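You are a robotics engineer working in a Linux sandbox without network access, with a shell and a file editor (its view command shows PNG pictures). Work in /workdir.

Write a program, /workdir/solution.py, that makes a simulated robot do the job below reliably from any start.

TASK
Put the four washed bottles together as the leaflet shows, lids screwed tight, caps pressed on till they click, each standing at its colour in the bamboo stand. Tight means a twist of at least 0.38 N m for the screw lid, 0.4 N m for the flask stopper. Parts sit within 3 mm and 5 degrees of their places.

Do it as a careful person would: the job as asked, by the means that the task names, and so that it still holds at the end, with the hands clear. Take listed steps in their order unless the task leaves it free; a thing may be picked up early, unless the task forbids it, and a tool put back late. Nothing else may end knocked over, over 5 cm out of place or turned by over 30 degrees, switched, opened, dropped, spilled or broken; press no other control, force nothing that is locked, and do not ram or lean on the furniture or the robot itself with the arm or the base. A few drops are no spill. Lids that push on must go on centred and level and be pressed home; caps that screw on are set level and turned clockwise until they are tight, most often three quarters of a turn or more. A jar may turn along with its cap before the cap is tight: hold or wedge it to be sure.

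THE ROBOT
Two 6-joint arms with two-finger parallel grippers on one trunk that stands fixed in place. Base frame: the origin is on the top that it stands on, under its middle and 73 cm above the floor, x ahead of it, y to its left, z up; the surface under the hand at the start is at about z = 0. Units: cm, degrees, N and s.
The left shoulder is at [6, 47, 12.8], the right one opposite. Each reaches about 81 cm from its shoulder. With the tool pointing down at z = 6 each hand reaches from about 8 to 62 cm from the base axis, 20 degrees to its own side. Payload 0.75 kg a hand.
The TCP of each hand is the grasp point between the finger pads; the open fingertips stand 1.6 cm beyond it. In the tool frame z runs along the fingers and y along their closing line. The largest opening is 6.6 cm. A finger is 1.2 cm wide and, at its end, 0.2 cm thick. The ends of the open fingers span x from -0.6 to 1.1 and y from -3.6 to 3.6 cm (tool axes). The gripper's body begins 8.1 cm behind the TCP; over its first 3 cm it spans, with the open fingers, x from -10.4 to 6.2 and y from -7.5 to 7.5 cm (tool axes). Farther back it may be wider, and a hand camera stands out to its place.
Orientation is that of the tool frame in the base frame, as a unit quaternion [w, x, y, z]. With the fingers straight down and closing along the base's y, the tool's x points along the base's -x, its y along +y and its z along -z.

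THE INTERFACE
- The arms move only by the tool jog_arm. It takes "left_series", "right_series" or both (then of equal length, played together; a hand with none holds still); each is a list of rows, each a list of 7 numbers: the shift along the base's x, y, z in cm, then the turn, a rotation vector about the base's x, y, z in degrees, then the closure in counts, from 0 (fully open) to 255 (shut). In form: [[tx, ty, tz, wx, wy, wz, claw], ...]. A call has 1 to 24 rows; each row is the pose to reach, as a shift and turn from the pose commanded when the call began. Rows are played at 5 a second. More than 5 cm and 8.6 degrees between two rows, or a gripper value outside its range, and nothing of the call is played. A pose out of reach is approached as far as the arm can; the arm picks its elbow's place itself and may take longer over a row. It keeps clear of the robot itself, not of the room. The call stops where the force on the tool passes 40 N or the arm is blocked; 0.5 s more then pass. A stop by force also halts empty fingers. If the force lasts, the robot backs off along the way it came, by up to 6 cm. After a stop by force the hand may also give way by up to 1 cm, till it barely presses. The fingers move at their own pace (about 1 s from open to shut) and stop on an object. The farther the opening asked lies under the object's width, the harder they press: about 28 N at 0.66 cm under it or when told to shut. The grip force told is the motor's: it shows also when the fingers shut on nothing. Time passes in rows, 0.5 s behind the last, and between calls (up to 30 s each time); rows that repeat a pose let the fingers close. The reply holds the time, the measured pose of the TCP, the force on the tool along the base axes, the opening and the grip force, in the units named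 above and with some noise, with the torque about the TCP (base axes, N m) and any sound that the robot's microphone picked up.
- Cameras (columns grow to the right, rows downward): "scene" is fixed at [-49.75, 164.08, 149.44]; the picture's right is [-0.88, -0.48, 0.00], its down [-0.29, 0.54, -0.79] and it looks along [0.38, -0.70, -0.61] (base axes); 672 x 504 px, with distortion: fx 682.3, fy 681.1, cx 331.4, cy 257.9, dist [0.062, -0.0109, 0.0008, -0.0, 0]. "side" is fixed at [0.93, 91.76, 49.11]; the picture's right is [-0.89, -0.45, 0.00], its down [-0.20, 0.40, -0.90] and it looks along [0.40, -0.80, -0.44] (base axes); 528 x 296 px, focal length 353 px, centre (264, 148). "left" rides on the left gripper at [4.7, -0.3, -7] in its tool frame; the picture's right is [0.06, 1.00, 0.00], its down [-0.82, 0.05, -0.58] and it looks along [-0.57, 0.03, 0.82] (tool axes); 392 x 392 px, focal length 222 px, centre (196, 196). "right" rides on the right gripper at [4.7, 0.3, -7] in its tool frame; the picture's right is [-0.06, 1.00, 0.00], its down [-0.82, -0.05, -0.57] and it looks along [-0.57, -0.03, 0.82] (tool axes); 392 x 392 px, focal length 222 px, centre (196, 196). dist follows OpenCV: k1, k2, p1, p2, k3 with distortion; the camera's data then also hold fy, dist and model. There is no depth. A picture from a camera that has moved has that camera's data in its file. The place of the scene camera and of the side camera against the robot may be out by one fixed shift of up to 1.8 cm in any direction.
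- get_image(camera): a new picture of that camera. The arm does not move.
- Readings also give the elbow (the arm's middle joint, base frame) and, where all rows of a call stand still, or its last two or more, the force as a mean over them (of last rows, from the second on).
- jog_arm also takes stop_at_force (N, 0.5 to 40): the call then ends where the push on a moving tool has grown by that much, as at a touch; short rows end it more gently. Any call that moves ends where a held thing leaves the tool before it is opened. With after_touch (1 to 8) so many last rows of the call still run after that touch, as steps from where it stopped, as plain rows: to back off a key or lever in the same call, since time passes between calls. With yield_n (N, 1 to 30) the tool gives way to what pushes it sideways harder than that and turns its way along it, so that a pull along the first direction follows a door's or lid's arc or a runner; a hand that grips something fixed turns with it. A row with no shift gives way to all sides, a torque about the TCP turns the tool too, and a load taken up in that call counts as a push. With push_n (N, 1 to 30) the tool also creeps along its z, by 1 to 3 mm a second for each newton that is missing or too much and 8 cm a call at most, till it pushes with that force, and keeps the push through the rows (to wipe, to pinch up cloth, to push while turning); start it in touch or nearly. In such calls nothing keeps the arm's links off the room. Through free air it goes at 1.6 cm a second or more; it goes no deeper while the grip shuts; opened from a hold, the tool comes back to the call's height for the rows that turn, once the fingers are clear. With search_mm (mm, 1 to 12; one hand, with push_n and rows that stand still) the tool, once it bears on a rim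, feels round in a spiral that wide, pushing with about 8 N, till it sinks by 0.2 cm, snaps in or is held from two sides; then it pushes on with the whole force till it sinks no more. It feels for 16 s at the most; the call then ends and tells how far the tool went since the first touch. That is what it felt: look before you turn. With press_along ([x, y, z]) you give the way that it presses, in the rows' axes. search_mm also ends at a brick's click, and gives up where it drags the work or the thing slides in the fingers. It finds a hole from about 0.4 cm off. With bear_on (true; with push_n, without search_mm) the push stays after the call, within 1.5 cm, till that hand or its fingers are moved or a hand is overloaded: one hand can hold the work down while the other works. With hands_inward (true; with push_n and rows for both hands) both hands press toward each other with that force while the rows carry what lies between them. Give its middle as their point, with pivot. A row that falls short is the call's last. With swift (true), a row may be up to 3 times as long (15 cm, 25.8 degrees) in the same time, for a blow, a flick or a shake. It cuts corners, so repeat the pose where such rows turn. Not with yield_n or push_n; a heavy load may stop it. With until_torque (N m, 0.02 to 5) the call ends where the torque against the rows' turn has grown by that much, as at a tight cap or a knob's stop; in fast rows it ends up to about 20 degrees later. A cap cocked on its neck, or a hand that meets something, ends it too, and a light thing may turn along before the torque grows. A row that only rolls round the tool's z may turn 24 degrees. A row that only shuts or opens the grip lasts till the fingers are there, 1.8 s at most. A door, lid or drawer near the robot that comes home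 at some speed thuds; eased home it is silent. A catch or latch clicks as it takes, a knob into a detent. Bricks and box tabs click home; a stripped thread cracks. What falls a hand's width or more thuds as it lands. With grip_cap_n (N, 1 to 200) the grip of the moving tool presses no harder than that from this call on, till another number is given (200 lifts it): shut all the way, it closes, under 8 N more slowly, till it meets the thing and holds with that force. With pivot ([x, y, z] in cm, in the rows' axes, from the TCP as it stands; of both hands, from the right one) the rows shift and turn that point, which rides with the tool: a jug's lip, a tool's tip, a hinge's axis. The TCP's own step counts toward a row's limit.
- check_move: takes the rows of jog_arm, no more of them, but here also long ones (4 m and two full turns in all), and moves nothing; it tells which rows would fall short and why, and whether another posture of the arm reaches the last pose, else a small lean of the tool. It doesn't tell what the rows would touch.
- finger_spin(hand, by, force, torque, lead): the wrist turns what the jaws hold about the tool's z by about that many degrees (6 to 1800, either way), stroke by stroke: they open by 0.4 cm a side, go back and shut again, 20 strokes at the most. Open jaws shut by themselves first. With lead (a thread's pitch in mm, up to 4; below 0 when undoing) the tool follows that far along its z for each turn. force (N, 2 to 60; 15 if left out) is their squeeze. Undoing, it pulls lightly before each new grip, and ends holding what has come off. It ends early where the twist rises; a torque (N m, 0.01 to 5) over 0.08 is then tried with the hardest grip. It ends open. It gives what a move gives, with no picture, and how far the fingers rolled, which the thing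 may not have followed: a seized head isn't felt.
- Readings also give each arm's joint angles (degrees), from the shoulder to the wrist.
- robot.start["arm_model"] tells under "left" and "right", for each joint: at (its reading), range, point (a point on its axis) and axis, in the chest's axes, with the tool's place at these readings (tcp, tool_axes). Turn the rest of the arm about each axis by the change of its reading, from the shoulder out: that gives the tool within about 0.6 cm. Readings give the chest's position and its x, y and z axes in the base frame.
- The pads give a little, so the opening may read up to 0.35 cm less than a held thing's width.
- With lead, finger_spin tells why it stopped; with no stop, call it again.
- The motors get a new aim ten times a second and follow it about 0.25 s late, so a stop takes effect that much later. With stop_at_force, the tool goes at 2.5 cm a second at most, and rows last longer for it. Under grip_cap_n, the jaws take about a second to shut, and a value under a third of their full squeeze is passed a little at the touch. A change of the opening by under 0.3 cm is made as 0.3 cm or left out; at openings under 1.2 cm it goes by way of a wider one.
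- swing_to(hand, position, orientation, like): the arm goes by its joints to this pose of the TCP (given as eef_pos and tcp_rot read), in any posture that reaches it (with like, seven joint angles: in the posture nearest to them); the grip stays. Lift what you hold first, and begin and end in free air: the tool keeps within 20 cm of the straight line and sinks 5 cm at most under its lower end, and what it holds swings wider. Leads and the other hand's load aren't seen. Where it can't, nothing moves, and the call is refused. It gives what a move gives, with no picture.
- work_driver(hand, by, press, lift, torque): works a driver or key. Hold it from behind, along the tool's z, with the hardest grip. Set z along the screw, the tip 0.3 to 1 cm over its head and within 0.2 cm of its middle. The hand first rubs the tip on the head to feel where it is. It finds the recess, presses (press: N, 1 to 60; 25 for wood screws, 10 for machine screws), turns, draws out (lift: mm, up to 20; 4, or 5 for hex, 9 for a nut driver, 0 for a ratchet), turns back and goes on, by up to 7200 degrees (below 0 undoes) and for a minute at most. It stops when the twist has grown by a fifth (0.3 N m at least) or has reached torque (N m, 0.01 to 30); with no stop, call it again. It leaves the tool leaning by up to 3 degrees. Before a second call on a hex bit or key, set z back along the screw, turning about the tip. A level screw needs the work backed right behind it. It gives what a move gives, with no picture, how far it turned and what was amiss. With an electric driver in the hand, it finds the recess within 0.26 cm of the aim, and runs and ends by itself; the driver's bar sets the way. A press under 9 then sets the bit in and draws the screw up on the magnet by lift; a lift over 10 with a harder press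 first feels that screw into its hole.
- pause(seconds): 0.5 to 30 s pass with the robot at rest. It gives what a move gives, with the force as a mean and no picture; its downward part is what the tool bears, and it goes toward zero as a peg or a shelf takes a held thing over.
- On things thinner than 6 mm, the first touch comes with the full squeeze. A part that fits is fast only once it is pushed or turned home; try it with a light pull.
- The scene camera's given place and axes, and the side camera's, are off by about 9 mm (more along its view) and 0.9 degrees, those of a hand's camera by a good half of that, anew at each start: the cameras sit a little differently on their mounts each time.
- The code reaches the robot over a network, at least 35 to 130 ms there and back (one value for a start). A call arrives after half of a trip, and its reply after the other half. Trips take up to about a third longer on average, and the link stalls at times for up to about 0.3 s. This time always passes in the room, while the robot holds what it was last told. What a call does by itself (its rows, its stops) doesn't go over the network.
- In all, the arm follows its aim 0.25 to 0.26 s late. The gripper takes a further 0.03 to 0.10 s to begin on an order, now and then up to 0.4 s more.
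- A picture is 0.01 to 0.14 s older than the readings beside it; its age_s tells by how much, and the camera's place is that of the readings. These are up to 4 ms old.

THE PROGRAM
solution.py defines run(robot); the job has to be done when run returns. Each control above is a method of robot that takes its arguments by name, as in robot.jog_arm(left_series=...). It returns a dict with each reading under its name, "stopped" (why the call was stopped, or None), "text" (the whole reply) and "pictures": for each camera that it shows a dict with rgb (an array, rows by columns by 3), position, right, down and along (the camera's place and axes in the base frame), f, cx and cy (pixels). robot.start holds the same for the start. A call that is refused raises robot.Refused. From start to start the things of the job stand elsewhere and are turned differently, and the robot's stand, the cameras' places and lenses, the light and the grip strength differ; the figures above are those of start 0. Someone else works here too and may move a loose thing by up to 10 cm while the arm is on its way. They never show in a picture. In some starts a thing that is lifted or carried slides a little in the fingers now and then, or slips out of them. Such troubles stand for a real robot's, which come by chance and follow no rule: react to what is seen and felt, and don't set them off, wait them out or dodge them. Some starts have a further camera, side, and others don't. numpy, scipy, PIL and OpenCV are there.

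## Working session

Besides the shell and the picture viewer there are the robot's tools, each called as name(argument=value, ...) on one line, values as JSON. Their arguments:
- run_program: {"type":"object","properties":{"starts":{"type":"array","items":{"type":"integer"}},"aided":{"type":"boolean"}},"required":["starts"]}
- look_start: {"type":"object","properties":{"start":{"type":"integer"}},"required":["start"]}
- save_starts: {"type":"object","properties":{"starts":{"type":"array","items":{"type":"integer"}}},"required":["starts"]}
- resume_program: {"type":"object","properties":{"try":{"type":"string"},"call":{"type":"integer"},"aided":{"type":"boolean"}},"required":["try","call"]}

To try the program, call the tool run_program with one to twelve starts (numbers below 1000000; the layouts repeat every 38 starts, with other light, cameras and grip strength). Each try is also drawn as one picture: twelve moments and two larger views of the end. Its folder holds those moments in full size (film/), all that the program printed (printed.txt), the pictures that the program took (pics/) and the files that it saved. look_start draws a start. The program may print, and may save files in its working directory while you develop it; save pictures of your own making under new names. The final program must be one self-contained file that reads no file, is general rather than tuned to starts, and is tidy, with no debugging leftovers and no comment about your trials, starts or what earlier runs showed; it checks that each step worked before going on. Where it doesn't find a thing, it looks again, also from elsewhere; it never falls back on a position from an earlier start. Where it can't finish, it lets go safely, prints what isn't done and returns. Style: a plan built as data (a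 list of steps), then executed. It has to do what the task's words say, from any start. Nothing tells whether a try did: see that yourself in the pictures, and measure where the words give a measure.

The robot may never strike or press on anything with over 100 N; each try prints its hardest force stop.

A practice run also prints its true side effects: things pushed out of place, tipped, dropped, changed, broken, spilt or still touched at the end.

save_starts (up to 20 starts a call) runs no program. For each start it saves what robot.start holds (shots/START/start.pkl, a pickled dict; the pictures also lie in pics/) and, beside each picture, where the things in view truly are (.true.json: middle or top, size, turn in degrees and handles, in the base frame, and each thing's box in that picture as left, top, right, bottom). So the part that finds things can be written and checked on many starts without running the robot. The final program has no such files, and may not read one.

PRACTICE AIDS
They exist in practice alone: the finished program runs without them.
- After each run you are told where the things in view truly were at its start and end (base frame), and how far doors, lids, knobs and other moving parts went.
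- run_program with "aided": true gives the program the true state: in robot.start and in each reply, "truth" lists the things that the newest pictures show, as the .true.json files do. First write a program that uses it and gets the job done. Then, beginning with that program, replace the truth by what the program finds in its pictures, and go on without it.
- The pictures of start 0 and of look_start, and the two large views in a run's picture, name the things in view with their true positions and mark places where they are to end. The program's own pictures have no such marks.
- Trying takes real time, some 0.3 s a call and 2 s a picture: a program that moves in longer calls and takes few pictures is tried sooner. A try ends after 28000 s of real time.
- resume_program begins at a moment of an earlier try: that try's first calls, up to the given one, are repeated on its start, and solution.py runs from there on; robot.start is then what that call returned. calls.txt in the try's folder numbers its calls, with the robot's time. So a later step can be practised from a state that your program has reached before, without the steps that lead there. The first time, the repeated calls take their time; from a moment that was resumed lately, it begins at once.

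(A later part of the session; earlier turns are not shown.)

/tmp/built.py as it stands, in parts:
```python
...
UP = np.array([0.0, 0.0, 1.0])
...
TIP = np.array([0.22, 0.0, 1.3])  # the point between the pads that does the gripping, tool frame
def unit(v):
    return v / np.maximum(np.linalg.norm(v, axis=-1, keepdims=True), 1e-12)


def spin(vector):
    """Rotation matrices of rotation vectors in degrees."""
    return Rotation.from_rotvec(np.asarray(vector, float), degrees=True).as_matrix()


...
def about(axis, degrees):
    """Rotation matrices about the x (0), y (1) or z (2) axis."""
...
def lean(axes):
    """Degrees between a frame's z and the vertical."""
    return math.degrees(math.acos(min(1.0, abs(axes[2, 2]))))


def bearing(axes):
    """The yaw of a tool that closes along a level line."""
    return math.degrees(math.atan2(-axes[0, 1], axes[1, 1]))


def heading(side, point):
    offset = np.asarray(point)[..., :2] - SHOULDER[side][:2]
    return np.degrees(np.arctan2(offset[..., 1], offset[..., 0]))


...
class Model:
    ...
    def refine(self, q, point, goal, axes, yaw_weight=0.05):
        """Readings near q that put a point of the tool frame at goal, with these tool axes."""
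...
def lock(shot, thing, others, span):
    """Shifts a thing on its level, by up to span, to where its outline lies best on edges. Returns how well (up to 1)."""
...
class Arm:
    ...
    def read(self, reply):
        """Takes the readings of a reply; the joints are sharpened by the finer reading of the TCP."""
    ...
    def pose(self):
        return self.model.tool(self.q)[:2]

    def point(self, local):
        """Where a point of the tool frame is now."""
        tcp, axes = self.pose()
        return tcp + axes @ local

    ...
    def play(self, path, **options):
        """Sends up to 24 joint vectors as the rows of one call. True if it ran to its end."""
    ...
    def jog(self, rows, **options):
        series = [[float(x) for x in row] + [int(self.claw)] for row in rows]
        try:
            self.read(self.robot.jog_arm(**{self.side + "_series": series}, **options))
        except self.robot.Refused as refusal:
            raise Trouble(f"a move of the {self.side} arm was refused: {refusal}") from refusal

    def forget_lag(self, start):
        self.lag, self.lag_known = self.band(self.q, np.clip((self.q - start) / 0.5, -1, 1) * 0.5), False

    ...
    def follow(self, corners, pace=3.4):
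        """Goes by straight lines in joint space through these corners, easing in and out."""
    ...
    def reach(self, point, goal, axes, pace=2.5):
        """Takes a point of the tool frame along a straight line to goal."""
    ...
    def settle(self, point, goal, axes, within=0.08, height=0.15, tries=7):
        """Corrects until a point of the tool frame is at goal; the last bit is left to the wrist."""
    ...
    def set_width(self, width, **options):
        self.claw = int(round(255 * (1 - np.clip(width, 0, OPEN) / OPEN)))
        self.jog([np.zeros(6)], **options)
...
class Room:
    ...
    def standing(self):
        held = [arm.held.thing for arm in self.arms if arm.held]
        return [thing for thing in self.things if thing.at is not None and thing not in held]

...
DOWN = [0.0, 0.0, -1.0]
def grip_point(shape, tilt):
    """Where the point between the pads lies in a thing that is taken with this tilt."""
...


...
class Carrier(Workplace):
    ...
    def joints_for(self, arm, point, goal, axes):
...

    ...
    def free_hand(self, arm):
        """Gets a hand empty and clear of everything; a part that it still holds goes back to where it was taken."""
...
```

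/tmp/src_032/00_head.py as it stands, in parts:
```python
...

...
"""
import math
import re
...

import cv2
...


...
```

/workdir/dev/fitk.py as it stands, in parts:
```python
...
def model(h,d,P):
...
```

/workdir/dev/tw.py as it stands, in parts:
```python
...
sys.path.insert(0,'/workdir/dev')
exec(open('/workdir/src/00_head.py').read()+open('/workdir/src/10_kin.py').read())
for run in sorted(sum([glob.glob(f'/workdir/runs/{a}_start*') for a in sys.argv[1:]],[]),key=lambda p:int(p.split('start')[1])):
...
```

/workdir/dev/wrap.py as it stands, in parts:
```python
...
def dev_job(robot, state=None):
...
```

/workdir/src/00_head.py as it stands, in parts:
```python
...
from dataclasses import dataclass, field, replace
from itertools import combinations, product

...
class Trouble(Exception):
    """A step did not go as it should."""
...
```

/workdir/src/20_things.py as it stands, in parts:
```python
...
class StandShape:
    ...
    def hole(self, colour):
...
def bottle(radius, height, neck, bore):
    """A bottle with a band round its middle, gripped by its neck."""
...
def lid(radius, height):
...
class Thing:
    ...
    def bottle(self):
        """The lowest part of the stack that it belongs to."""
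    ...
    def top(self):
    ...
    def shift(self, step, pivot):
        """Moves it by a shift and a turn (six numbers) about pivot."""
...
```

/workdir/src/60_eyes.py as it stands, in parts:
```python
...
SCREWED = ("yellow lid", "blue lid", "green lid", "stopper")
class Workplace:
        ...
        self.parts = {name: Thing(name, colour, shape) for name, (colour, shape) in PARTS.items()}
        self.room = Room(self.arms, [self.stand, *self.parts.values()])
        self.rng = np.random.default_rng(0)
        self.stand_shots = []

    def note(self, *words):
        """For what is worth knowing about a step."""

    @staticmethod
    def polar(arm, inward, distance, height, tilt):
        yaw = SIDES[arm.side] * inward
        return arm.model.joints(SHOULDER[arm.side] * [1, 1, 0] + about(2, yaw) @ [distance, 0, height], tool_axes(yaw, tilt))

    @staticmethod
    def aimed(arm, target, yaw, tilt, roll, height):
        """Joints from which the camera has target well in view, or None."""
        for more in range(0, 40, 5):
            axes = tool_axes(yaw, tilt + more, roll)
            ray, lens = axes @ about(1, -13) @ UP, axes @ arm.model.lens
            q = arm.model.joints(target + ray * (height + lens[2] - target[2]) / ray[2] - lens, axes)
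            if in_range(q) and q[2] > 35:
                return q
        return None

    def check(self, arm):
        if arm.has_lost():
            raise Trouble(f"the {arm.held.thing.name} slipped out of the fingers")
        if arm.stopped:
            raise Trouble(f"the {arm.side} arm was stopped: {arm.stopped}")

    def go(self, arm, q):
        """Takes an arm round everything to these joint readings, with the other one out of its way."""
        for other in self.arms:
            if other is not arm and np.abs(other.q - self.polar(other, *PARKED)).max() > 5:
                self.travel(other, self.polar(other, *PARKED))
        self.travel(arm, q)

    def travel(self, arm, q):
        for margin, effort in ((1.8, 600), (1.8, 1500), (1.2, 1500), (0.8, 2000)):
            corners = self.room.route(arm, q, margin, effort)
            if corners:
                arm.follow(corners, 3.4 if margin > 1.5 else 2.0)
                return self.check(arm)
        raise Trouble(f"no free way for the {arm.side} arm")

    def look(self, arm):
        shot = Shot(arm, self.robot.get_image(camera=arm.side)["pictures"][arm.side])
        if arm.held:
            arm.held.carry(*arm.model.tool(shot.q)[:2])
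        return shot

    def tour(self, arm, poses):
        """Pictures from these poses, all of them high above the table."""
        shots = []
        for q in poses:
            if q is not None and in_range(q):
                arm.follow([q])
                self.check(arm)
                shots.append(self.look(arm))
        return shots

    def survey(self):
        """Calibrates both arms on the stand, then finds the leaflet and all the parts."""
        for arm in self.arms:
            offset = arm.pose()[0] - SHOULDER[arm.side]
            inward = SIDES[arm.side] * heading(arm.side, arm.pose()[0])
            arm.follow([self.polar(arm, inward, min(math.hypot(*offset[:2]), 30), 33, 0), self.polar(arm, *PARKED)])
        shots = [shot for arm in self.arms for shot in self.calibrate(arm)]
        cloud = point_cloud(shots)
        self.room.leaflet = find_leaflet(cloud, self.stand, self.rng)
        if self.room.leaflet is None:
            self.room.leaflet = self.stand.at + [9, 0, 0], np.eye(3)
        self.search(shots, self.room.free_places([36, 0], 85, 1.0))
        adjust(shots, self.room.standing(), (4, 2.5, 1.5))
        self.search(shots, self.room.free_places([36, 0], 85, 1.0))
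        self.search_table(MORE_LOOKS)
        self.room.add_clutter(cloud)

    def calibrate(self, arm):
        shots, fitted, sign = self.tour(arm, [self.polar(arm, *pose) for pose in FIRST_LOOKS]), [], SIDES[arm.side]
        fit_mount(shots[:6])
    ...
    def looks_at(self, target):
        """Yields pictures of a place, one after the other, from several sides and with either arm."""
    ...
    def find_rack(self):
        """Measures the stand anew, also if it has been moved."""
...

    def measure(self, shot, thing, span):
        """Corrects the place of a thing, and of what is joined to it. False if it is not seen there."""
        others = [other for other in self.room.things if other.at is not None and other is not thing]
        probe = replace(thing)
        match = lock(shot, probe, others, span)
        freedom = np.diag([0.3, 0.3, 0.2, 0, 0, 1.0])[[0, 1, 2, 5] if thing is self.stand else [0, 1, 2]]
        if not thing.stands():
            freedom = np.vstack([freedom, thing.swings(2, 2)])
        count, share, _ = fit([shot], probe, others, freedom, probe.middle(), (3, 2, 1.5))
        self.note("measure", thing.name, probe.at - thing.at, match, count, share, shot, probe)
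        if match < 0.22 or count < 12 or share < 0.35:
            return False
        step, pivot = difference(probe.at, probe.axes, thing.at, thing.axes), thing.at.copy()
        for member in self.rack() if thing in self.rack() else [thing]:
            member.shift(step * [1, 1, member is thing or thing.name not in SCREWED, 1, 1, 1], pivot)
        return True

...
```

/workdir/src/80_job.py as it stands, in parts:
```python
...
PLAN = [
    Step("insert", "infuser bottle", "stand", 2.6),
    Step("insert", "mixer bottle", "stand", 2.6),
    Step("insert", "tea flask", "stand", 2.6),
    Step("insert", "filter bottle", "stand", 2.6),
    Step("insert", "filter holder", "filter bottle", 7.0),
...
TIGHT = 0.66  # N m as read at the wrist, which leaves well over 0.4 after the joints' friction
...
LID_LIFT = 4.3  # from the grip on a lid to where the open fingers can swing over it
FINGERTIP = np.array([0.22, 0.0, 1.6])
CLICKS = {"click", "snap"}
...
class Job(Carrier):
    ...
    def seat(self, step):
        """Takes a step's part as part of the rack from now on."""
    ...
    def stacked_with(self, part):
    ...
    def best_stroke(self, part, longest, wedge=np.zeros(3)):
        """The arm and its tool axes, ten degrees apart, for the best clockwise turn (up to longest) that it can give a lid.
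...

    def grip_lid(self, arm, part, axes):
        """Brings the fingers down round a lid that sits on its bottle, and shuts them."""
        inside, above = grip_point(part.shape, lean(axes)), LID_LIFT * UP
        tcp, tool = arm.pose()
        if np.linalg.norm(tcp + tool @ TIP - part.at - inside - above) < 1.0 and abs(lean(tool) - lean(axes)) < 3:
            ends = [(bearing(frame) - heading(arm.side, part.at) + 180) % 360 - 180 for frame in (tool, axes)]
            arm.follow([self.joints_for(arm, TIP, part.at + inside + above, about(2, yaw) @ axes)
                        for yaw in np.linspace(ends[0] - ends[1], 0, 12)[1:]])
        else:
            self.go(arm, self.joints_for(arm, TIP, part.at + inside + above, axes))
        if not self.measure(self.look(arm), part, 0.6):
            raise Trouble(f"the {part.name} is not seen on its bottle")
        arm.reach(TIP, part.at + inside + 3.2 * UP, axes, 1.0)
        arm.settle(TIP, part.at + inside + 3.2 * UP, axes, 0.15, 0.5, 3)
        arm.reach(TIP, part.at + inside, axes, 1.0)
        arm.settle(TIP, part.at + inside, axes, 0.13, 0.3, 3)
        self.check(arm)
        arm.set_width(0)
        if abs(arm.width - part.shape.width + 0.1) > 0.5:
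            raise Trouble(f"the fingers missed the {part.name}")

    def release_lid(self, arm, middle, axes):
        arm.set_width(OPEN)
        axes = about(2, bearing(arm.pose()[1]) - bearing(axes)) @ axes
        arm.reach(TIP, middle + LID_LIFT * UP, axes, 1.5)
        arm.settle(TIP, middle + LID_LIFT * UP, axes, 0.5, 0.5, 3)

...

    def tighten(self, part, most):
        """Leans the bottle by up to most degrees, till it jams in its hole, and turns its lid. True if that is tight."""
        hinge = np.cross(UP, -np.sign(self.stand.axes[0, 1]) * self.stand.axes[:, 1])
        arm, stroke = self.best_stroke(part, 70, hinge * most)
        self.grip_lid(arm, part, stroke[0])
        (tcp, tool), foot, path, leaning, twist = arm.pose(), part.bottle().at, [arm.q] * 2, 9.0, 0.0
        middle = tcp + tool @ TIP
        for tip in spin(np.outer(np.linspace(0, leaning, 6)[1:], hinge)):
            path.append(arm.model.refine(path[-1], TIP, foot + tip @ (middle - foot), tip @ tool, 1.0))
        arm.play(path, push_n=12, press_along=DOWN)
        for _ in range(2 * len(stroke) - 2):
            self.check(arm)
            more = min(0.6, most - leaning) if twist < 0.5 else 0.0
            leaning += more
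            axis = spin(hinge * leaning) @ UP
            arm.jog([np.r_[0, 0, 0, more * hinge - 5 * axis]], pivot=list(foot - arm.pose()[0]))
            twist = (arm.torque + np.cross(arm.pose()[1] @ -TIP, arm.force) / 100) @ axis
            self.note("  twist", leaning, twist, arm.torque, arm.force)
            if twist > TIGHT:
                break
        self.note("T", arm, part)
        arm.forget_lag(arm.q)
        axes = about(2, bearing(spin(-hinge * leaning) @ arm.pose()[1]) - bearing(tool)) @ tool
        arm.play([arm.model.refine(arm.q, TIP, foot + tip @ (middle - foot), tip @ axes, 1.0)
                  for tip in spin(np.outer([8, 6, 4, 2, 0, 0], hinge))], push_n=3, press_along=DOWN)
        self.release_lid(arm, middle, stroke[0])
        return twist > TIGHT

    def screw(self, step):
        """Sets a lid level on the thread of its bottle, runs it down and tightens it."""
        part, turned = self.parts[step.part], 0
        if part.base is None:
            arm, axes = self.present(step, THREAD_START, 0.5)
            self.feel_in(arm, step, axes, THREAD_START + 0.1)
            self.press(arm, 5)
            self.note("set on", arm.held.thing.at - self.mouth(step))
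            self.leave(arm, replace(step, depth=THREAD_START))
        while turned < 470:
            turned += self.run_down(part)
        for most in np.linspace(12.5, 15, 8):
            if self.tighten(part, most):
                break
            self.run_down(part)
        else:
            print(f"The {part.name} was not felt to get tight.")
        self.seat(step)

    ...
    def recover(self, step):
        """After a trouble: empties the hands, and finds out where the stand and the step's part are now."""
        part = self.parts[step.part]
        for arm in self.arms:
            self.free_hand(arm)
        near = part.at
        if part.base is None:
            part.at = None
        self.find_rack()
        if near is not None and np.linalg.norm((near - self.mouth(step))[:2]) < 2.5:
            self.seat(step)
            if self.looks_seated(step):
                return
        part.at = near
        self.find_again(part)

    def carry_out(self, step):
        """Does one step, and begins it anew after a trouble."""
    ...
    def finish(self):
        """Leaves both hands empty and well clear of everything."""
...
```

```bash
cd /workdir; cat src/30_see.py
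```

```text
# --------------------------------------------------------------------------- measuring in pictures

FOCAL, CENTRE, SIZE = 222.3, 195.5, 392
HUES = {"green": (132, 32, .28), "blue": (220, 22, .33), "red": (357, 15, .42), "yellow": (46, 8, .5), "wood": (32, 9, .26)}


def project(eye, axes, points):
    local = (points - eye) @ axes
    return FOCAL * local[..., :2] / np.maximum(local[..., 2:], 0.3) + CENTRE


def sample(layer, pixels):
    """Values of a picture layer between its pixels."""
    flat = np.clip(pixels.reshape(-1, 2), -2, SIZE + 1).astype(np.float32)
    grid = np.vstack([flat, np.zeros((256 - len(flat) % 256, 2), np.float32)]).reshape(-1, 256, 2)
    values = cv2.remap(layer, grid[..., 0], grid[..., 1], cv2.INTER_LINEAR, borderMode=cv2.BORDER_CONSTANT)
    return values.reshape(-1, *layer.shape[2:])[:len(flat)].reshape(*pixels.shape[:-1], *layer.shape[2:])


def blurred(layer, sigma):
    return cv2.GaussianBlur(layer.astype(np.float32), (0, 0), sigma)


def ramp(value, low, high):
    return np.clip((value - low) / (high - low), 0, 1).astype(np.float32)


def ridges(image):
    """For each pixel on an edge, the doubled angle of its normal as a vector up to 1 long."""
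    right, down = (cv2.Sobel(image, cv2.CV_32F, *way, scale=0.25) for way in ((1, 0), (0, 1)))
    xx, xy, yy = (right * right).sum(2), (right * down).sum(2), (down * down).sum(2)
    power = xx + yy + 1e-9
    weight = power / cv2.dilate(power, np.ones((3, 3), np.uint8)) / (power + 0.06 ** 2)
    return np.dstack([(xx - yy) * weight, 2 * xy * weight])


def finger_corners(width, way):
    """One finger as its camera sees it: outer edge, the two corners of the tip, inner edge (tool frame)."""
    return np.array([[1.437, 1.758, -2.0], [0.715, 0.18, 1.6], [0.715, 0, 1.6], [-0.267, 0, 1.6],
                     [-2.498, 0.618, -4.5]]) * [1, way, 1] + [0, way * width / 2, 0]


class View:
    """What a hand camera can see at these joint readings, past fingers that are this far apart."""

    def __init__(self, model, q, width):
        self.model, self.q, self.width = model, q, width
        self.eye, self.axes = model.camera(q)
        self.mask_fingers()

    def mask_fingers(self):
        free = np.ones((SIZE, SIZE), np.uint8)
        for way in (-1, 1):
            outer, *tip, inner = project(*self.model.mount(), finger_corners(self.width, way))
            beyond = inner + unit(inner - tip[-1]) * 500
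            side = CENTRE + way * 900
            cv2.fillPoly(free, [np.int32([(side, outer[1]), outer, *tip, beyond, (side, beyond[1])])], 0)
        free[[0, -1]] = free[:, [0, -1]] = 0
        self.free = cv2.erode(free, np.ones((7, 7), np.uint8))

    def pixels(self, points):
        return project(self.eye, self.axes, points)

    def shows(self, points):
        return (sample(self.free, self.pixels(points)) > 0.9) & ((points - self.eye) @ self.axes[:, 2] > 2)

    def rays(self, pixels):
        return np.concatenate([(pixels - CENTRE) / FOCAL, np.ones(pixels.shape[:-1] + (1,))], -1) @ self.axes.T

    def on_level(self, pixels, height):
        rays = self.rays(pixels)
        return self.eye + rays * ((height - self.eye[2]) / np.minimum(rays[..., 2:], -0.05))

    def shift(self, step):
        self.eye, self.axes = self.eye + step[:3], spin(step[3:]) @ self.axes


class Shot(View):
    """A picture of a hand camera, with the table's colour made white."""

    def __init__(self, arm, picture):
        eye, axes, slope = slopes(lambda q: arm.model.camera(q, np.zeros(20)), arm.q)
        told = np.array(picture["position"]), np.c_[picture["right"], picture["down"], picture["along"]]
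        weight = 1 / np.repeat([0.03, 0.08], 3)
        slope, miss = slope * weight[:, None], difference(*told, eye, axes) * weight
        super().__init__(arm.model, arm.q + np.linalg.solve(slope.T @ slope + np.eye(6) / 0.2 ** 2, slope.T @ miss), arm.width)
        rgb = picture["rgb"]
        soft = blurred(rgb, 1.0)
        high, low = soft.max(2), soft.min(2)
        grey = (high - low < 0.35 * high) & (high < 250) & (self.free > 0)
        grey &= high >= np.percentile(high[grey], 40) if grey.sum() > 500 else False
        white = np.median(soft[grey], 0) if grey.any() else np.full(3, 180, np.float32)
        self.image = blurred(rgb / white, 0.7)
        self.ridges = ridges(self.image)
        hue, strength, value = cv2.split(cv2.cvtColor(blurred(rgb / white, 0.8), cv2.COLOR_RGB2HSV))
        tints = {colour: ramp(np.abs((hue - middle + 180) % 360 - 180), spread * 1.25, spread * 0.75)
                 * ramp(strength, least - 0.08, least + 0.08) * ramp(value, 0.06, 0.14)
                 for colour, (middle, spread, least) in HUES.items()}
        tints["wood"] *= ramp(strength, 0.76, 0.66)
        tints["black"] = ramp(value, 0.62, 0.48) * ramp(strength * value, 0.12, 0.07)
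        busy = np.sqrt(blurred((value - blurred(value, 2)) ** 2, 1.6))
        tints["plain"] = ramp(strength * value, 0.14, 0.08) * ramp(busy, 0.012, 0.035)
        self.tints = {colour: (layer * 255).astype(np.uint8) for colour, layer in tints.items()}

    def tint(self, colour):
        return self.tints[colour] * np.float32(1 / 255)


def normals_of(eye, axes, points, tangents):
    pixels = project(eye, axes, points)
    along = unit(project(eye, axes, points + 0.01 * tangents) - pixels)
    return pixels, np.c_[-along[:, 1], along[:, 0]]


def profiles(layer, pixels, normals, reach):
    """A layer's values across each edge, in half pixels, averaged a little along it."""
    steps = np.arange(-reach - 1, reach + 1.01, 0.5)
    line = pixels[:, None] + steps[:, None] * normals[:, None]
    along = np.c_[-normals[:, 1], normals[:, 0]][:, None]
    return steps[1:-1], sum(sample(layer, line + k * along) for k in (-1, 0, 1)) / 3


def peaks(steps, contrast):
    """Place and height of the best peak in each row, nearer ones preferred; height 0 if there is none."""
    inner = contrast[:, 1:-1]
    local = (inner >= contrast[:, :-2]) & (inner >= contrast[:, 2:])
    best = (inner * local * (1 - 0.6 * (steps[1:-1] / steps[-1]) ** 2)).argmax(1)
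    rows = np.arange(len(best))
    left, top, right = (contrast[rows, best + k] for k in range(3))
    place = steps[best + 1] + 0.25 * np.clip((left - right) / np.minimum(left - 2 * top + right, -1e-9), -1, 1)
    return place, top * local[rows, best]


def visible_outline(shot, thing, others):
    """The edge points of a thing that should show in a picture, and their tangents (world frame)."""
    eye = thing.to_own(shot.eye)
    points, tangents = thing.shape.outline(eye, 3.5 * np.linalg.norm(eye) / FOCAL)
    keep = shot.shows(thing.to_world(points))
    keep[keep] = ~thing.shape.hides(points[keep], eye, -0.04)
    points, tangents = thing.to_world(points[keep]), tangents[keep] @ thing.axes.T
    keep = ~hidden(shot, points, [other for other in others if other is not thing])
    return points[keep], tangents[keep]


def hidden(shot, points, things, margin=0.12):
    out = np.zeros(len(points), bool)
    rays = unit(points - shot.eye)
    for thing in things:
        middle = thing.middle() - shot.eye
        size = math.hypot(thing.shape.radius, thing.shape.height / 2) + margin
        near = (rays @ middle) ** 2 > middle @ middle - size ** 2
        if near.any():
            out[near] |= thing.shape.hides(thing.to_own(points[near]), thing.to_own(shot.eye), margin)
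    return out


class Edges:
    """Where the outline of a thing was found in a picture, searched within reach pixels."""

    def __init__(self, shot, thing, others, reach):
        self.shot, self.thing = shot, thing
        points, tangents = visible_outline(shot, thing, others)
        pixels, normals = normals_of(shot.eye, shot.axes, points, tangents)
        steps, values = profiles(shot.image, pixels, normals, reach)
        place, contrast = peaks(steps, np.linalg.norm(values[:, 2:] - values[:, :-2], axis=2))
        found = pixels + place[:, None] * normals
        keep = (contrast > 0.025) & (sample(shot.free, found) > 0.9)
        self.expected, self.points = len(points), thing.to_own(points[keep])
        self.normals, self.found, self.trust = normals[keep], found[keep], np.minimum(contrast[keep] / 0.1, 1)

    def misses(self):
        """World points, their misses in pixels, and how these grow as the points move."""
        shot, points = self.shot, self.thing.to_world(self.points)
        pixels = shot.pixels(points)
        depth = np.maximum((points - shot.eye) @ shot.axes[:, 2], 0.3)
        growth = np.c_[self.normals * FOCAL, -(self.normals * (pixels - CENTRE)).sum(1)] / depth[:, None]
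        return points, ((pixels - self.found) * self.normals).sum(1), growth @ shot.axes.T

    def weights(self, miss, scale):
        return self.trust / (1 + (miss / scale) ** 2) / 0.8 ** 2

    def agreement(self):
        """How many of the expected edge points lie on an edge, and their share."""
        count = float((self.trust * (np.abs(self.misses()[1]) < 0.9)).sum())
        return count, count / max(self.expected, 1)


def motion_rows(points, growth, pivot):
    return np.hstack([growth, np.radians(np.cross(points - pivot, growth))])


def fit(shots, thing, others, freedom, pivot=None, reaches=(5, 3, 2, 1.5)):
    """Moves a thing onto its edges. freedom's rows are the motions allowed, each one standard error long.

    Returns how many edge points agree in the end, their share, and the variance left of each freedom.
    """
    pivot = (thing.at if pivot is None else pivot).copy()
    freedom = np.asarray(freedom, float)
    used = np.zeros(len(freedom))
    for reach in reaches:
        found = [Edges(shot, thing, others, reach) for shot in shots]
        for _ in range(3):
            normal, pull = np.eye(len(freedom)), used.copy()
            for edges in found:
                points, miss, growth = edges.misses()
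                rows = motion_rows(points, growth, pivot) @ freedom.T
                weighted = rows.T * edges.weights(miss, reach / 3.5)
                normal, pull = normal + weighted @ rows, pull + weighted @ miss
            step = -np.linalg.solve(normal, pull)
            thing.shift(step @ freedom, pivot)
            used, pivot = used + step, pivot + (step @ freedom)[:3]
    count = sum(edges.agreement()[0] for edges in found)
    return count, count / max(sum(edges.expected for edges in found), 1), np.diag(np.linalg.inv(normal))


def lock(shot, thing, others, span):
    """Shifts a thing on its level, by up to span, to where its outline lies best on edges. Returns how well (up to 1)."""
    step = np.linalg.norm(thing.top() - shot.eye) / FOCAL
    for span, step in ((span, max(step, span / 16)), (1.2 * max(step, span / 16), step / 2)):
        points, tangents = visible_outline(shot, thing, others)
        if len(points) < 8:
            return 0.0
        points, tangents = points[::len(points) // 120 + 1], tangents[::len(points) // 120 + 1]
        x, y = normals_of(shot.eye, shot.axes, points, tangents)[1].T
        steps = np.arange(-round(span / step), round(span / step) + 1) * step
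        shifts = np.stack(np.meshgrid(steps, steps, [0.0]), -1).reshape(-1, 3)
        pixels = shot.pixels(points + shifts[:, None])
        matches = ((sample(shot.ridges, pixels) * np.c_[x * x - y * y, 2 * x * y]).sum(2) * sample(shot.free, pixels)).mean(1)
        best = (matches - 0.04 * (shifts ** 2).sum(1) / span ** 2).argmax()
        thing.at = thing.at + shifts[best]
    return float(matches[best])


def anneal(score, starts, spread, rng, rounds=7, keep=25):
    """Random search for the best score, beginning with these candidates and narrowing as it goes."""
    for step in range(rounds):
        best = starts[np.argsort(-score(starts))[:keep]]
        jitter = rng.normal(size=(30 * keep, starts.shape[1])) * spread * 0.72 ** step
        starts = np.vstack([best, np.repeat(best, 30, 0) + jitter])
    values = score(starts)
    return starts[values.argmax()], values.max()


# --------------------------------------------------------------------------- calibrating the arms

def fit_mount(shots):
    """Finds the camera's place on its gripper from the outline of the fingers."""
    model = shots[0].model
    corners = [(finger_corners(shots[0].width, way), way) for way in (-1, 1)]
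    points, tangents = joined([(edge[0], edge[1] * way) for c, way in corners for edge in (
        stroke(c[2], c[3], 5, 0.22), stroke(c[3], c[4], 24, 0.04), stroke(c[0], c[1], 24, 0.06))])
    greys = [shot.image.mean(2) for shot in shots]
    soft = blurred(np.clip(np.max(greys, 0), 0.3, 0.65), 2)
    shifts = np.stack(np.meshgrid(*[np.arange(-1.35, 1.36, 0.15)] * 3), -1).reshape(-1, 1, 3)
    normals = normals_of(model.lens, model.lens_axes, points, tangents)[1]
    pixels = np.clip(project(model.lens + shifts, model.lens_axes, points), 5, SIZE - 6)
    error = np.zeros(20)
    error[14:17] = shifts[(sample(soft, pixels + 4 * normals) - sample(soft, pixels - 4 * normals)).sum(1).argmax(), 0]
    for reach in (8, 5, 3, 2, 2, 2):
        lens, axes = model.mount(error)
        pixels, normals = normals_of(lens, axes, points, tangents)
        depth = (points - lens) @ axes[:, 2]
        growth = (np.c_[normals * FOCAL, -(normals * (pixels - CENTRE)).sum(1)] / depth[:, None]) @ axes.T
        rows = motion_rows(points, growth, lens)
        normal = np.diag(Model.SPREAD[14:] ** -2.0)
        pull = normal @ error[14:]
        for grey in greys:
            steps, values = profiles(grey, pixels, normals, reach)
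            place, contrast = peaks(steps, (values[:, 2:] - values[:, :-2]) * (values[:, :-2] < 0.7))
            good = (contrast > 0.05) & (pixels > reach + 2).all(1) & (pixels < SIZE - reach - 3).all(1)
            weighted = rows.T * good / (1 + (place * 4 / reach) ** 2) / (0.1 * len(greys))
            normal, pull = normal + weighted @ rows, pull + weighted @ place
        error[14:] -= np.linalg.solve(normal, pull)
    model.error[14:] = model.prior[14:] = error[14:]
    model.prior_weight[14:, 14:] = normal
    for shot in shots:
        shot.mask_fingers()


def spot_stand(shot, stand, doubt, rng):
    """Finds the stand by its colours, then turns and shifts the picture's camera to fit its edges.

    doubt is how far (degrees) the camera may be turned. A stand not yet found is put where it is seen.
    """
    shape, top = stand.shape, stand.shape.height
    along = np.linspace(-17, 17, 11)
    layers = [(blurred(shot.tint("wood"), 1.5), [(x, y, top) for x in along for y in (-2.7, 0.3, 3.6)], 1.0),
              (blurred(shot.tint("wood"), 1.5), [(x, y, 2) for x in along for y in (-8, 8)]
               + [(x, y, 2) for x in (-21, 21) for y in (-3, -1, 1, 3)], -1.0)]
    layers += [(blurred(shot.tint(colour), 2.5), [(x + d, shape.MARK_Y, top) for d in (-1.5, 0, 1.5)], 3.0)
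               for colour, (x, _) in shape.HOLES.items()]
    wrist = shot.model.tool(shot.q)[3]

    def score(guess):
        turn = np.swapaxes(spin(guess[:, 3:]), 1, 2)
        total = -0.5 * (guess[:, 3:] ** 2).sum(1) / doubt ** 2
        for layer, points, weight in layers:
            world = np.array(points) @ about(2, -guess[:, 2]) + np.c_[guess[:, :2], np.zeros(len(guess))][:, None]
            total += weight * sample(layer, shot.pixels((world - wrist) @ np.swapaxes(turn, 1, 2) + wrist)).sum(1)
        return total

    count = 5000
    turns = rng.normal(size=(count, 3)) * doubt
    if stand.at is None:
        wood = np.argwhere(cv2.erode(shot.tint("wood") * shot.free, np.ones((3, 3))) > 0.7)[:, ::-1]
        if len(wood) < 300:
            return 0
        places = np.c_[shot.on_level(wood[rng.integers(len(wood), size=count)].astype(float), top)[:, :2],
                       rng.uniform(-180, 180, count)]
        turns *= 0.3
    else:
        yaw = math.degrees(math.atan2(stand.axes[1, 0], stand.axes[0, 0]))
        places = np.r_[stand.at[:2], yaw] + rng.normal(size=(count, 3)) * 0.4 * doubt
    spread = np.r_[1.5, 1.5, 4, np.full(3, doubt * 0.5)] * (1 if stand.at is None else 0.6)
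    guess = anneal(score, np.c_[places, turns], spread, rng, rounds=9)[0]
    seen = Thing(stand.name, stand.colour, shape, np.r_[guess[:2], 0], about(2, guess[2]))
    flat = seen.at, seen.axes
    seen.shift(np.r_[0, 0, 0, -guess[3:]], wrist)
    agreeing, share, _ = fit([shot], seen, [], np.diag([1, 1, 1, 3, 3, 3]), shot.eye, (8, 6, 4, 3, 2, 1.5))
    if agreeing < 70 or share < 0.42:
        return 0
    if stand.at is None:
        stand.at, stand.axes = flat
    shot.eye, shot.axes = stand.to_world(seen.to_own(shot.eye)), stand.axes @ seen.axes.T @ shot.axes
    return agreeing


def adjust(shots, things, reaches):
    """Fits the arms' errors, the cameras' poses and the things' places on the table to all edges at once."""
    models = list({shot.model.side: shot.model for shot in shots}.values())
    blocks, size = {}, 0
    for item, length in [(m, 20) for m in models] + [(t, 3) for t in things] + [(s, 6) for s in shots]:
        blocks[id(item)], size = np.arange(size, size + length), size + length
    stray = np.repeat([0.06, 0.12], 3)
    for reach in reaches:
        found = [Edges(shot, thing, things, reach) for shot in shots for thing in things
                 if shot.shows(thing.to_world([[0, 0, 0], [0, 0, thing.shape.height], [8, 0, 3], [-8, 0, 3]])).any()]
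        for turn in range(3):
            normal, pull = np.eye(size) * 1e-3, np.zeros(size)

            def add(items, rows, miss, weights):
                index = np.concatenate([blocks[id(item)] for item in items])
                normal[np.ix_(index, index)] += (rows.T * weights) @ rows
                pull[index] += (rows.T * weights) @ miss

            for edges in found:
                points, miss, growth = edges.misses()
                rows = np.hstack([motion_rows(points, growth, edges.thing.at)[:, [0, 1, 5]],
                                  -motion_rows(points, growth, edges.shot.eye)])
                add([edges.thing, edges.shot], rows, miss, edges.weights(miss, reach / 3.5))
            for shot in shots:
                eye, axes, slope = slopes(lambda error: shot.model.camera(shot.q, error), shot.model.error)
                miss = difference(shot.eye, shot.axes, eye, axes)
                shot.stray = np.linalg.norm(miss / stray)
                add([shot.model, shot], np.hstack([-slope, np.eye(6)]), miss, stray ** -2 / (1 + (shot.stray / 6) ** 2))
            for model in models:
                index = blocks[id(model)]
                normal[np.ix_(index, index)] += model.prior_weight
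                pull[index] += model.prior_weight @ (model.error - model.prior)
            step = -np.linalg.solve(normal, pull)
            for model in models:
                model.error += step[blocks[id(model)]]
            for thing in things:
                x, y, yaw = step[blocks[id(thing)]]
                thing.shift(np.array([x, y, 0, 0, 0, yaw]), thing.at)
            for shot in shots:
                shot.shift(step[blocks[id(shot)]])


def fit_arms(shots, stand):
    """Fits the arms' errors and the stand's place to the camera poses that spot_stand found."""
    models = list({shot.model.side: shot.model for shot in shots}.values())
    size, stray = 20 * len(models) + 3, np.repeat([0.15, 0.3], 3)
    for turn in range(8):
        normal, pull = np.eye(size) * 1e-3, np.zeros(size)
        for shot in shots:
            eye, axes, slope = slopes(lambda error: shot.model.camera(shot.q, error), shot.model.error)
            miss = difference(shot.eye, shot.axes, eye, axes)
            rows = np.zeros((6, size))
            first = 20 * models.index(shot.model)
            rows[:, first:first + 20] = -slope
            rows[:, -3:] = np.c_[np.eye(6)[:, :2], np.r_[np.radians(np.cross(UP, shot.eye - stand.at)), UP]]
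            shot.stray = np.linalg.norm(miss / stray)
            weighted = rows.T * stray ** -2 / (1 + (shot.stray / max(4, 60 / 2 ** turn)) ** 2)
            normal, pull = normal + weighted @ rows, pull + weighted @ miss
        for k, model in enumerate(models):
            normal[20 * k:20 * k + 20, 20 * k:20 * k + 20] += model.prior_weight
            pull[20 * k:20 * k + 20] += model.prior_weight @ (model.error - model.prior)
        step = -np.linalg.solve(normal, pull)
        for k, model in enumerate(models):
            model.error += step[20 * k:20 * k + 20]
        poses = [(stand.to_own(shot.eye), stand.axes.T @ shot.axes) for shot in shots]
        stand.shift(np.array([step[-3], step[-2], 0, 0, 0, step[-1]]), stand.at)
        for shot, (eye, axes) in zip(shots, poses):
            shot.eye, shot.axes = stand.to_world(eye), stand.axes @ axes
```

```bash
cd /workdir; cat src/35_find.py; cat dev/off.py; cat dev/mk.sh
```

```text
# --------------------------------------------------------------------------- finding things

def post_points(x, y, radius, height):
    return np.vstack([ring(radius, z, 12, x, y)[0] for z in (0, height)])


def hull_points(thing, margin=0.35):
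    shape = thing.shape
    if isinstance(shape, StandShape):
        return thing.to_world([(x * 18.9, y * 5.1, z) for x in (-1, 1) for y in (-1, 1) for z in (0, 3.6)])
    return thing.to_world(np.vstack([ring(r + margin, z + margin * (z > 0), 12)[0] for r, z in shape.outer]))


def unexplained(shot, bodies):
    """The pixels that neither the fingers nor any of these convex bodies (sets of points) cover."""
    mask = shot.free.copy()
    for points in bodies:
        ahead = (points - shot.eye) @ shot.axes[:, 2] > 1
        if ahead.any():
            pixels = np.clip(shot.pixels(points), -5000, 5000)
            cv2.fillConvexPoly(mask, cv2.convexHull(pixels.astype(np.int32)), 0)
    return cv2.erode(mask, np.ones((3, 3), np.uint8))


def colour_template(shape):
    """Points (across, towards the eye, along the axis) that lie within a shape's outline, and just beyond it."""
    heights = np.linspace(0, shape.height, 2 * int(shape.height / 4.5) + 5)[1::2]
    inside = [(x * r, y * r, z) for z, r in zip(heights, shape.radius_at(heights)) for x, y in ((-.7, 0), (.7, 0), (0, .8))]
    top = shape.outer[shape.outer[:, 0] > 0.6 * shape.radius][-1]
    inside += [(x * top[0], -0.65 * top[0], top[1]) for x in (-0.35, 0.35)]
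    beyond = shape.radius + 0.8
    outside = [(way * beyond, 0, z) for z in heights for way in (-1, 1)]
    outside += [(x * beyond, y * (beyond + 0.2), z) for x in (-0.3, 0.3) for y, z in ((-1, shape.height), (1, 0))]
    return np.array(inside), np.array(outside)


def likeness(views, thing, places):
    """For each place, how far the thing's colour fills its outline and ends there (up to 1), and each view's say."""
    templates, axis, scores, says = colour_template(thing.shape), thing.axes[:, 2], [], []
    for shot, mask in views:
        across = unit(np.cross(axis, shot.eye - places))
        frames = np.stack([across, np.cross(across, axis), np.broadcast_to(axis, across.shape)], 1)
        means, shares = [], []
        for template in templates:
            points = places[:, None] + template @ frames
            pixels = shot.pixels(points)
            seen = sample(mask, pixels) * ((points - shot.eye) @ shot.axes[:, 2] > 2)
            means.append((sample(shot.tints[thing.colour], pixels) / 255 * seen).sum(1) / np.maximum(seen.sum(1), 1))
            shares.append(seen.mean(1))
        scores.append(means[0] - means[1])
        says.append(shares[0] ** 2 * shares[1] * np.minimum(1, 40 / np.linalg.norm(places - shot.eye, axis=1)) ** 3)
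    scores, says = np.array(scores), np.array(says)
    return (scores * says).sum(0) / (says.sum(0) + 0.05), says


def coloured_places(views, thing, places):
    """Those of the shifts of a thing with which its middle would show its colour in the views that see it."""
    points, total, count = places + thing.middle(), 0, 0.01
    for shot, mask in views:
        pixels = shot.pixels(points)
        seen = sample(mask, pixels) * ((points - shot.eye) @ shot.axes[:, 2] > 2)
        tint = cv2.dilate(shot.tints[thing.colour], np.ones((5, 5), np.uint8))
        total, count = total + sample(tint, pixels) / 255 * seen, count + seen
    return places[total / count > 0.4]


def turn_onto_edges(shot, thing, others):
    """Turns and shifts a lying thing on the table to fit a picture. Returns how well its edges then match."""
    fit([shot], thing, others, np.vstack([np.eye(6)[:2] / 2, thing.swings(5, 2)]), reaches=(6, 4, 3, 2))
    return lock(shot, thing, others, 0.2)


def best_place(views, thing, places, others, fallen=False):
    """The thing as it most likely stands (or lies) among these places, and how well it fits (0.3 and more is good)."""
    postures = [replace(thing, at=np.zeros(3), axes=np.eye(3))]
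    if fallen:
        postures = [thing.laid(yaw, propped) for propped in (0, 9, 18) for yaw in range(0, 360, 6)]
    places, best = coloured_places(views, postures[0], places), (None, 0.0)
    if not len(places):
        return best
    scores, says = map(np.array, zip(*[likeness(views, posture, places + posture.at) for posture in postures]))
    for _ in range(12 if fallen else 4):
        way, index = np.unravel_index(scores.argmax(), scores.shape)
        if scores[way, index] < 0.15:
            break
        posture, say = postures[way], says[way, :, index]
        chosen = [k for k in np.argsort(-say)[:5] if say[k] > 0.15 * say.max()]
        probes = [replace(posture, at=posture.at + places[index]) for _ in chosen]
        matches = [lock(views[k][0], probe, others, 1.5) for k, probe in zip(chosen, probes)]
        if fallen:
            matches = [turn_onto_edges(views[k][0], probe, others) for k, probe in zip(chosen, probes)]
            found = probes[np.argmax(matches * say[chosen])]
        else:
            found = replace(posture, at=np.average([probe.at for probe in probes], 0, say[chosen]))
        best = max(best, (found, math.sqrt(scores[way, index]) * np.average(matches, 0, say[chosen])), key=lambda pair: pair[1])
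        alike = [(np.abs(other.axes[:, 2] - posture.axes[:, 2]) < [0.4, 0.4, 0.05]).all() for other in postures]
        scores[np.ix_(alike, np.linalg.norm(places - places[index], axis=1) < 2.5)] = 0
    return best


def point_cloud(shots):
    """Printed and other distinct spots that two pictures share."""
    sift, matcher, features, cloud = cv2.SIFT_create(900), cv2.BFMatcher(), [], [np.zeros((0, 3))]
    for shot in shots:
        spots, looks = sift.detectAndCompute(np.clip(shot.image.mean(2) * 170, 0, 255).astype(np.uint8), shot.free)
        if len(spots) < 5:
            continue
        rays = unit(shot.rays(np.array([spot.pt for spot in spots]) - 0.25))
        for eye, other_rays, other_looks in features:
            base = shot.eye - eye
            if 5 < np.linalg.norm(base) < 35:
                pairs = np.array([(a.queryIdx, a.trainIdx) for a, b in matcher.knnMatch(looks, other_looks, k=2)
                                  if a.distance < 0.8 * b.distance], int).reshape(-1, 2)
                mine, theirs = rays[pairs[:, 0]], other_rays[pairs[:, 1]]
                normal = np.cross(mine, theirs)
                square = np.maximum((normal ** 2).sum(1), 1e-9)
                near, far = ((np.cross(-base, ray) * normal).sum(1) / square for ray in (theirs, mine))
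                good = (np.abs(normal @ base) < 0.008 * near * np.sqrt(square)) & (square > 0.02) & (near > 10) & (far > 10)
                cloud.append((shot.eye + mine * near[:, None])[good])
        features.append((shot.eye, rays, looks))
    return np.vstack(cloud)


def find_leaflet(cloud, stand, rng):
    """The middle of the leaflet's lower edge and its axes (x pointing behind it), from its printed spots."""
    points = cloud[(cloud[:, 2] > 3) & (cloud[:, 2] < 30) & (cloud[:, 0] > stand.at[0])]
    if len(points) < 30:
        return None
    triples = points[rng.integers(len(points), size=(500, 3))]
    normals = unit(np.cross(triples[:, 1] - triples[:, 0], triples[:, 2] - triples[:, 0]))
    near = (np.abs(normals @ points.T - (normals * triples[:, 0]).sum(1)[:, None]) < 0.4) & normals.any(1)[:, None]
    points = points[near[near.sum(1).argmax()]]
    middle = points.mean(0)
    normal = np.linalg.svd(points - middle, full_matrices=False)[2][2]
    behind = unit(normal * [1, 1, 0]) * np.sign(normal[0])
    along = np.cross(UP, behind)
    slope = np.cross(normal, along)
    foot = middle - slope * middle[2] / slope[2]
    return foot + along * np.percentile((points - foot) @ along, [1, 99]).mean(), np.c_[behind, along, UP]
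from lib import *
class FR:
    def __init__(s):
        s.start=pickle.load(open(glob.glob('/workdir/shots/*/start.pkl')[0],'rb'))
def job_at(run,state='x',dbg=None):
    job=Job(FR()); S=pickle.load(open(f'/workdir/runs/{run}/state_{state}.pkl','rb'))
    T={t.name:t for t in job.room.things}
    for n,(at,axes,base) in S['things'].items(): T[n].at,T[n].axes,T[n].base=at,axes,base and T[base]
    for a,(e,c,lag,held) in zip(job.arms,S['arms']):
        a.model.error=e; a.q=job.polar(a,*PARKED)
        if held: a.held=Hold(T[held[0]],held[1],held[2],T[held[0]].shape.width)
    job.room.leaflet,job.room.clutter,job.room.span=S['room']
    if dbg:
        D=pickle.load(open(sorted(glob.glob(f'/workdir/runs/{run}/dbg/*.pkl'))[-1] if dbg=='last' else f'/workdir/runs/{run}/dbg/{dbg}.pkl','rb'))
        a=[a for a in job.arms if a.side==D['side']][0]; a.q,a.width=D['q'],D['width']; job.arm=a
    return job
def pic_of(run,n):
    calls=[int(l.split()[0]) for l in open(run+'/calls.txt') if 'get_image' in l]; P=sorted(glob.glob(run+'/pics/*.png'),key=lambda p:int(os.path.basename(p).split('_')[0]))
    return P[len(P)-len(calls)+calls.index(n)]
def shot_of(run,tag):
    D=pickle.load(open(f'{run}/dbg/{tag}.pkl','rb')); p=pic_of(run,D['n']); pic=json.load(open(p[:-3]+'json')); pic['rgb']=cv2.imread(p)[...,::-1].copy()
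    job=Job(FR()); T={t.name:t for t in job.room.things}
    for n,(at,axes,base) in D['things'].items(): T[n].at,T[n].axes,T[n].base=at,axes,base and T[base]
    a=[a for a in job.arms if a.side==D['side']][0]; a.q,a.width,a.model.error=D['q'],D['width'],D['error']
    if D['held']: a.held=Hold(T[D["held"][0]],*D["held"][1:3],T[D["held"][0]].shape.width,D["held"][3])
    job.arm=a
    return job,Shot(a,pic),T[D['name']],D
def shot_at(run,n,job,width=6.6):
    p=pic_of(run,n); pic=json.load(open(p[:-3]+'json')); pic['rgb']=cv2.imread(p)[...,::-1].copy()
    a=job.arms[0 if 'left' in os.path.basename(p) else 1]; A=np.c_[pic['right'],pic['down'],pic['along']]@a.model.lens_axes.T
    a.q=inverse(a.side,np.array(pic['position'])-A@a.model.lens,A); a.width=width
    return Shot(a,pic)
def overlay(shot,things,others=()):
    im=cv2.resize((255*np.clip(shot.image[...,::-1]*.75,0,1)**.8).astype(np.uint8),None,fx=1.5,fy=1.5,interpolation=cv2.INTER_CUBIC)
    for t in things:
        for u in shot.pixels(visible_outline(shot,t,list(others))[0]): cv2.circle(im,tuple(((u+.5)*1.5).astype(int)),1,(255,0,255),-1)
    return im[::-1,::-1]
cd /workdir; cat src/*.py dev/wrap.py /tmp/e.py > solution.py; python3 -m pyflakes solution.py 2>/dev/null | head; python3 -c "import ast;ast.parse(open('solution.py').read())"
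```

```bash
cd /workdir; python3 - <<'E'
p='src/80_job.py'; s=open(p).read()
a=s.index('    def grip_lid(self'); b=s.index('    def release_lid(self')
s=s[:a]+'''    def grip_lid(self, arm, part, axes):
        """Brings the fingers down round a lid that sits on its bottle, and shuts them."""
        up = part.axes[:, 2]
        inside = part.axes @ grip_point(part.shape, lean(part.axes.T @ axes))
        (tcp, tool), above = arm.pose(), part.at + inside + LID_LIFT * up
        if arm.claw:
            self.free_hand(arm)
        if np.linalg.norm(tcp + tool @ TIP - above) < 1.0 and abs(lean(tool) - lean(axes)) < 3:
            ends = [(bearing(frame) - heading(arm.side, part.at) + 180) % 360 - 180 for frame in (tool, axes)]
            arm.follow([self.joints_for(arm, TIP, above, about(2, yaw) @ axes)
                        for yaw in np.linspace(ends[0] - ends[1], 0, 12)[1:]])
        else:
            self.go(arm, self.joints_for(arm, TIP, above, axes))
        if not self.measure(self.look(arm), part, 0.6, 0.75):
            raise Trouble(f"the {part.name} is not seen on its bottle")
        for height, within, level in ((3.2, 0.15, 0.5), (0, 0.13, 0.3)):
            arm.reach(TIP, part.at + inside + height * up, axes, 1.0)
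            arm.settle(TIP, part.at + inside + height * up, axes, within, level, 3)
        self.check(arm)
        arm.set_width(0)
        if abs(arm.width - part.shape.width + 0.1) > 0.5:
            raise Trouble(f"the fingers missed the {part.name}")

'''+s[b:]
a=s.index('    def tighten(self'); b=s.index('    def screw(self')
s=s[:a]+'''    @staticmethod
    def rock(arm, foot, middle, axes, turns, force):
        """Presses on a gripped lid and takes it, from its upright place, through these turns about the bottle's foot."""
        path = [arm.q]
        for turn in spin(turns):
            path.append(arm.model.refine(path[-1], TIP, foot + turn @ (middle - foot), turn @ axes, 1.0))
        arm.play(path[1:], push_n=force, press_along=DOWN)

    def tighten(self, part, most):
        """Leans the bottle by up to most degrees, till it jams in its hole, and turns its lid. True if that is tight."""
        hinge = np.cross(UP, -np.sign(self.stand.axes[0, 1]) * self.stand.axes[:, 1])
        arm, stroke = self.best_stroke(part, 70, hinge * most)
        self.grip_lid(arm, part, stroke[0])
        foot, middle, tool, gripped = part.bottle().at, arm.point(TIP), arm.pose()[1], arm.width
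        leaning, twist = 9.0, 0.0
        self.rock(arm, foot, middle, tool, np.outer([0, 0, 0.2, 0.4, 0.6, 0.8, 1], leaning * hinge), 12)
        for _ in range(2 * len(stroke) - 2):
            self.check(arm)
            if twist > TIGHT or arm.width < gripped - 0.15:
                break
            more = min(0.6, most - leaning) if twist < 0.5 else 0.0
            leaning += more
            axis = spin(hinge * leaning) @ UP
            arm.jog([np.r_[0, 0, 0, more * hinge - 5 * axis]], pivot=list(foot - arm.pose()[0]))
            twist = (arm.torque + np.cross(arm.pose()[1] @ -TIP, arm.force) / 100) @ axis
            self.note("  twist", leaning, twist, arm.torque, arm.force)
        self.note("T", arm, part)
        arm.forget_lag(arm.q)
        axes = about(2, bearing(spin(-hinge * leaning) @ arm.pose()[1]) - bearing(tool)) @ tool
        self.rock(arm, foot, middle, axes, np.outer([8, 6, 4, 2, 0, 0], hinge), 3)
        self.release_lid(arm, middle, stroke[0])
        return twist > TIGHT

    def wedge_of(self, part):
        """The rotation vector by which the bottle under a lid is seen to lean; zero if that is not seen."""
        foot, guesses = part.bottle().at, [(0.25, np.zeros(3))]
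        others = [thing for thing in self.room.standing() if thing not in self.stacked_with(part)]
        for shot in islice(self.looks_at(part.top()), 1):
            for turn in [np.zeros(3), *about(2, np.arange(0, 360, 36)) @ [10, 0, 0]]:
                probe = replace(part)
                probe.shift(np.r_[EDGE_RISE * np.linalg.norm(turn), turn], foot)
                guesses.append((lock(shot, probe, others, 1.2), np.degrees(np.cross(UP, unit(probe.at - foot)))))
        self.note("wedge", *[guess[0] for guess in guesses], max(guesses, key=lambda guess: guess[0])[1])
        return max(guesses, key=lambda guess: guess[0])[1]

    def straighten(self, part):
        """Sets the bottle under a lid upright, if it sticks leaning in its hole."""
        wedge, foot, stack = self.wedge_of(part), part.bottle().at, self.stacked_with(part)
        if np.linalg.norm(wedge) < 5:
            return
        arm, stroke = self.best_stroke(part, 10, wedge)
        middle = part.at + grip_point(part.shape, lean(stroke[0]))
        try:
            for member in stack:
                member.shift(np.r_[EDGE_RISE * np.linalg.norm(wedge), wedge], foot)
            self.grip_lid(arm, part, spin(wedge) @ stroke[0])
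            self.rock(arm, foot, middle, stroke[0], np.outer([0.8, 0.6, 0.4, 0.2, 0, 0], wedge), 3)
            self.release_lid(arm, middle, stroke[0])
        finally:
            for step in PLAN:
                if self.parts[step.part] in stack:
                    self.seat(step)
        self.find_rack()

'''+s[b:]
s=s.replace('''        self.find_rack()
        if near is not None and''','''        self.find_rack()
        topmost = max(self.stack(step), key=lambda member: member.top()[2], default=self.stand)
        if topmost.name in SCREWED:
            self.straighten(topmost)
        if near is not None and''')
s=s.replace('''FINGERTIP = np''','''EDGE_RISE = 0.05 * UP  # of a bottle, for each degree that it tips over the edge of its foot
FINGERTIP = np''')
open(p,'w').write(s)
p='src/00_head.py'; s=open(p).read(); s=s.replace('combinations, product','combinations, islice, product'); open(p,'w').write(s)
p='src/60_eyes.py'; s=open(p).read()
s=s.replace('def measure(self, shot, thing, span):','def measure(self, shot, thing, span, strictness=1.0):').replace('if match < 0.22 or count < 12 or share < 0.35:','if min(match / 0.22, count / 12, share / 0.35) < strictness:')
open(p,'w').write(s)
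E
grep -n "== state" runs/035_start62/notes.txt | tail -4
cat > /tmp/e.py <<'E'


def run(robot):
    job = dev_job(robot, '/workdir/runs/035_start62/state_14.pkl')
    job.seat(replace(PLAN[14]))
    for a in job.arms: a.claw = 0
    job.recover(PLAN[14])
    job.note('recovered')
    for st in PLAN[14:15]: job.carry_out(st)
    job.finish(); job.robot.get_image(camera='scene')
E
sh dev/mk.sh
```

```text
209:== state 12 call 354 cpu 27
245:== state 13 call 442 cpu 29
249:== state 14 call 444 cpu 29
340:== state x call 916 cpu 75
```

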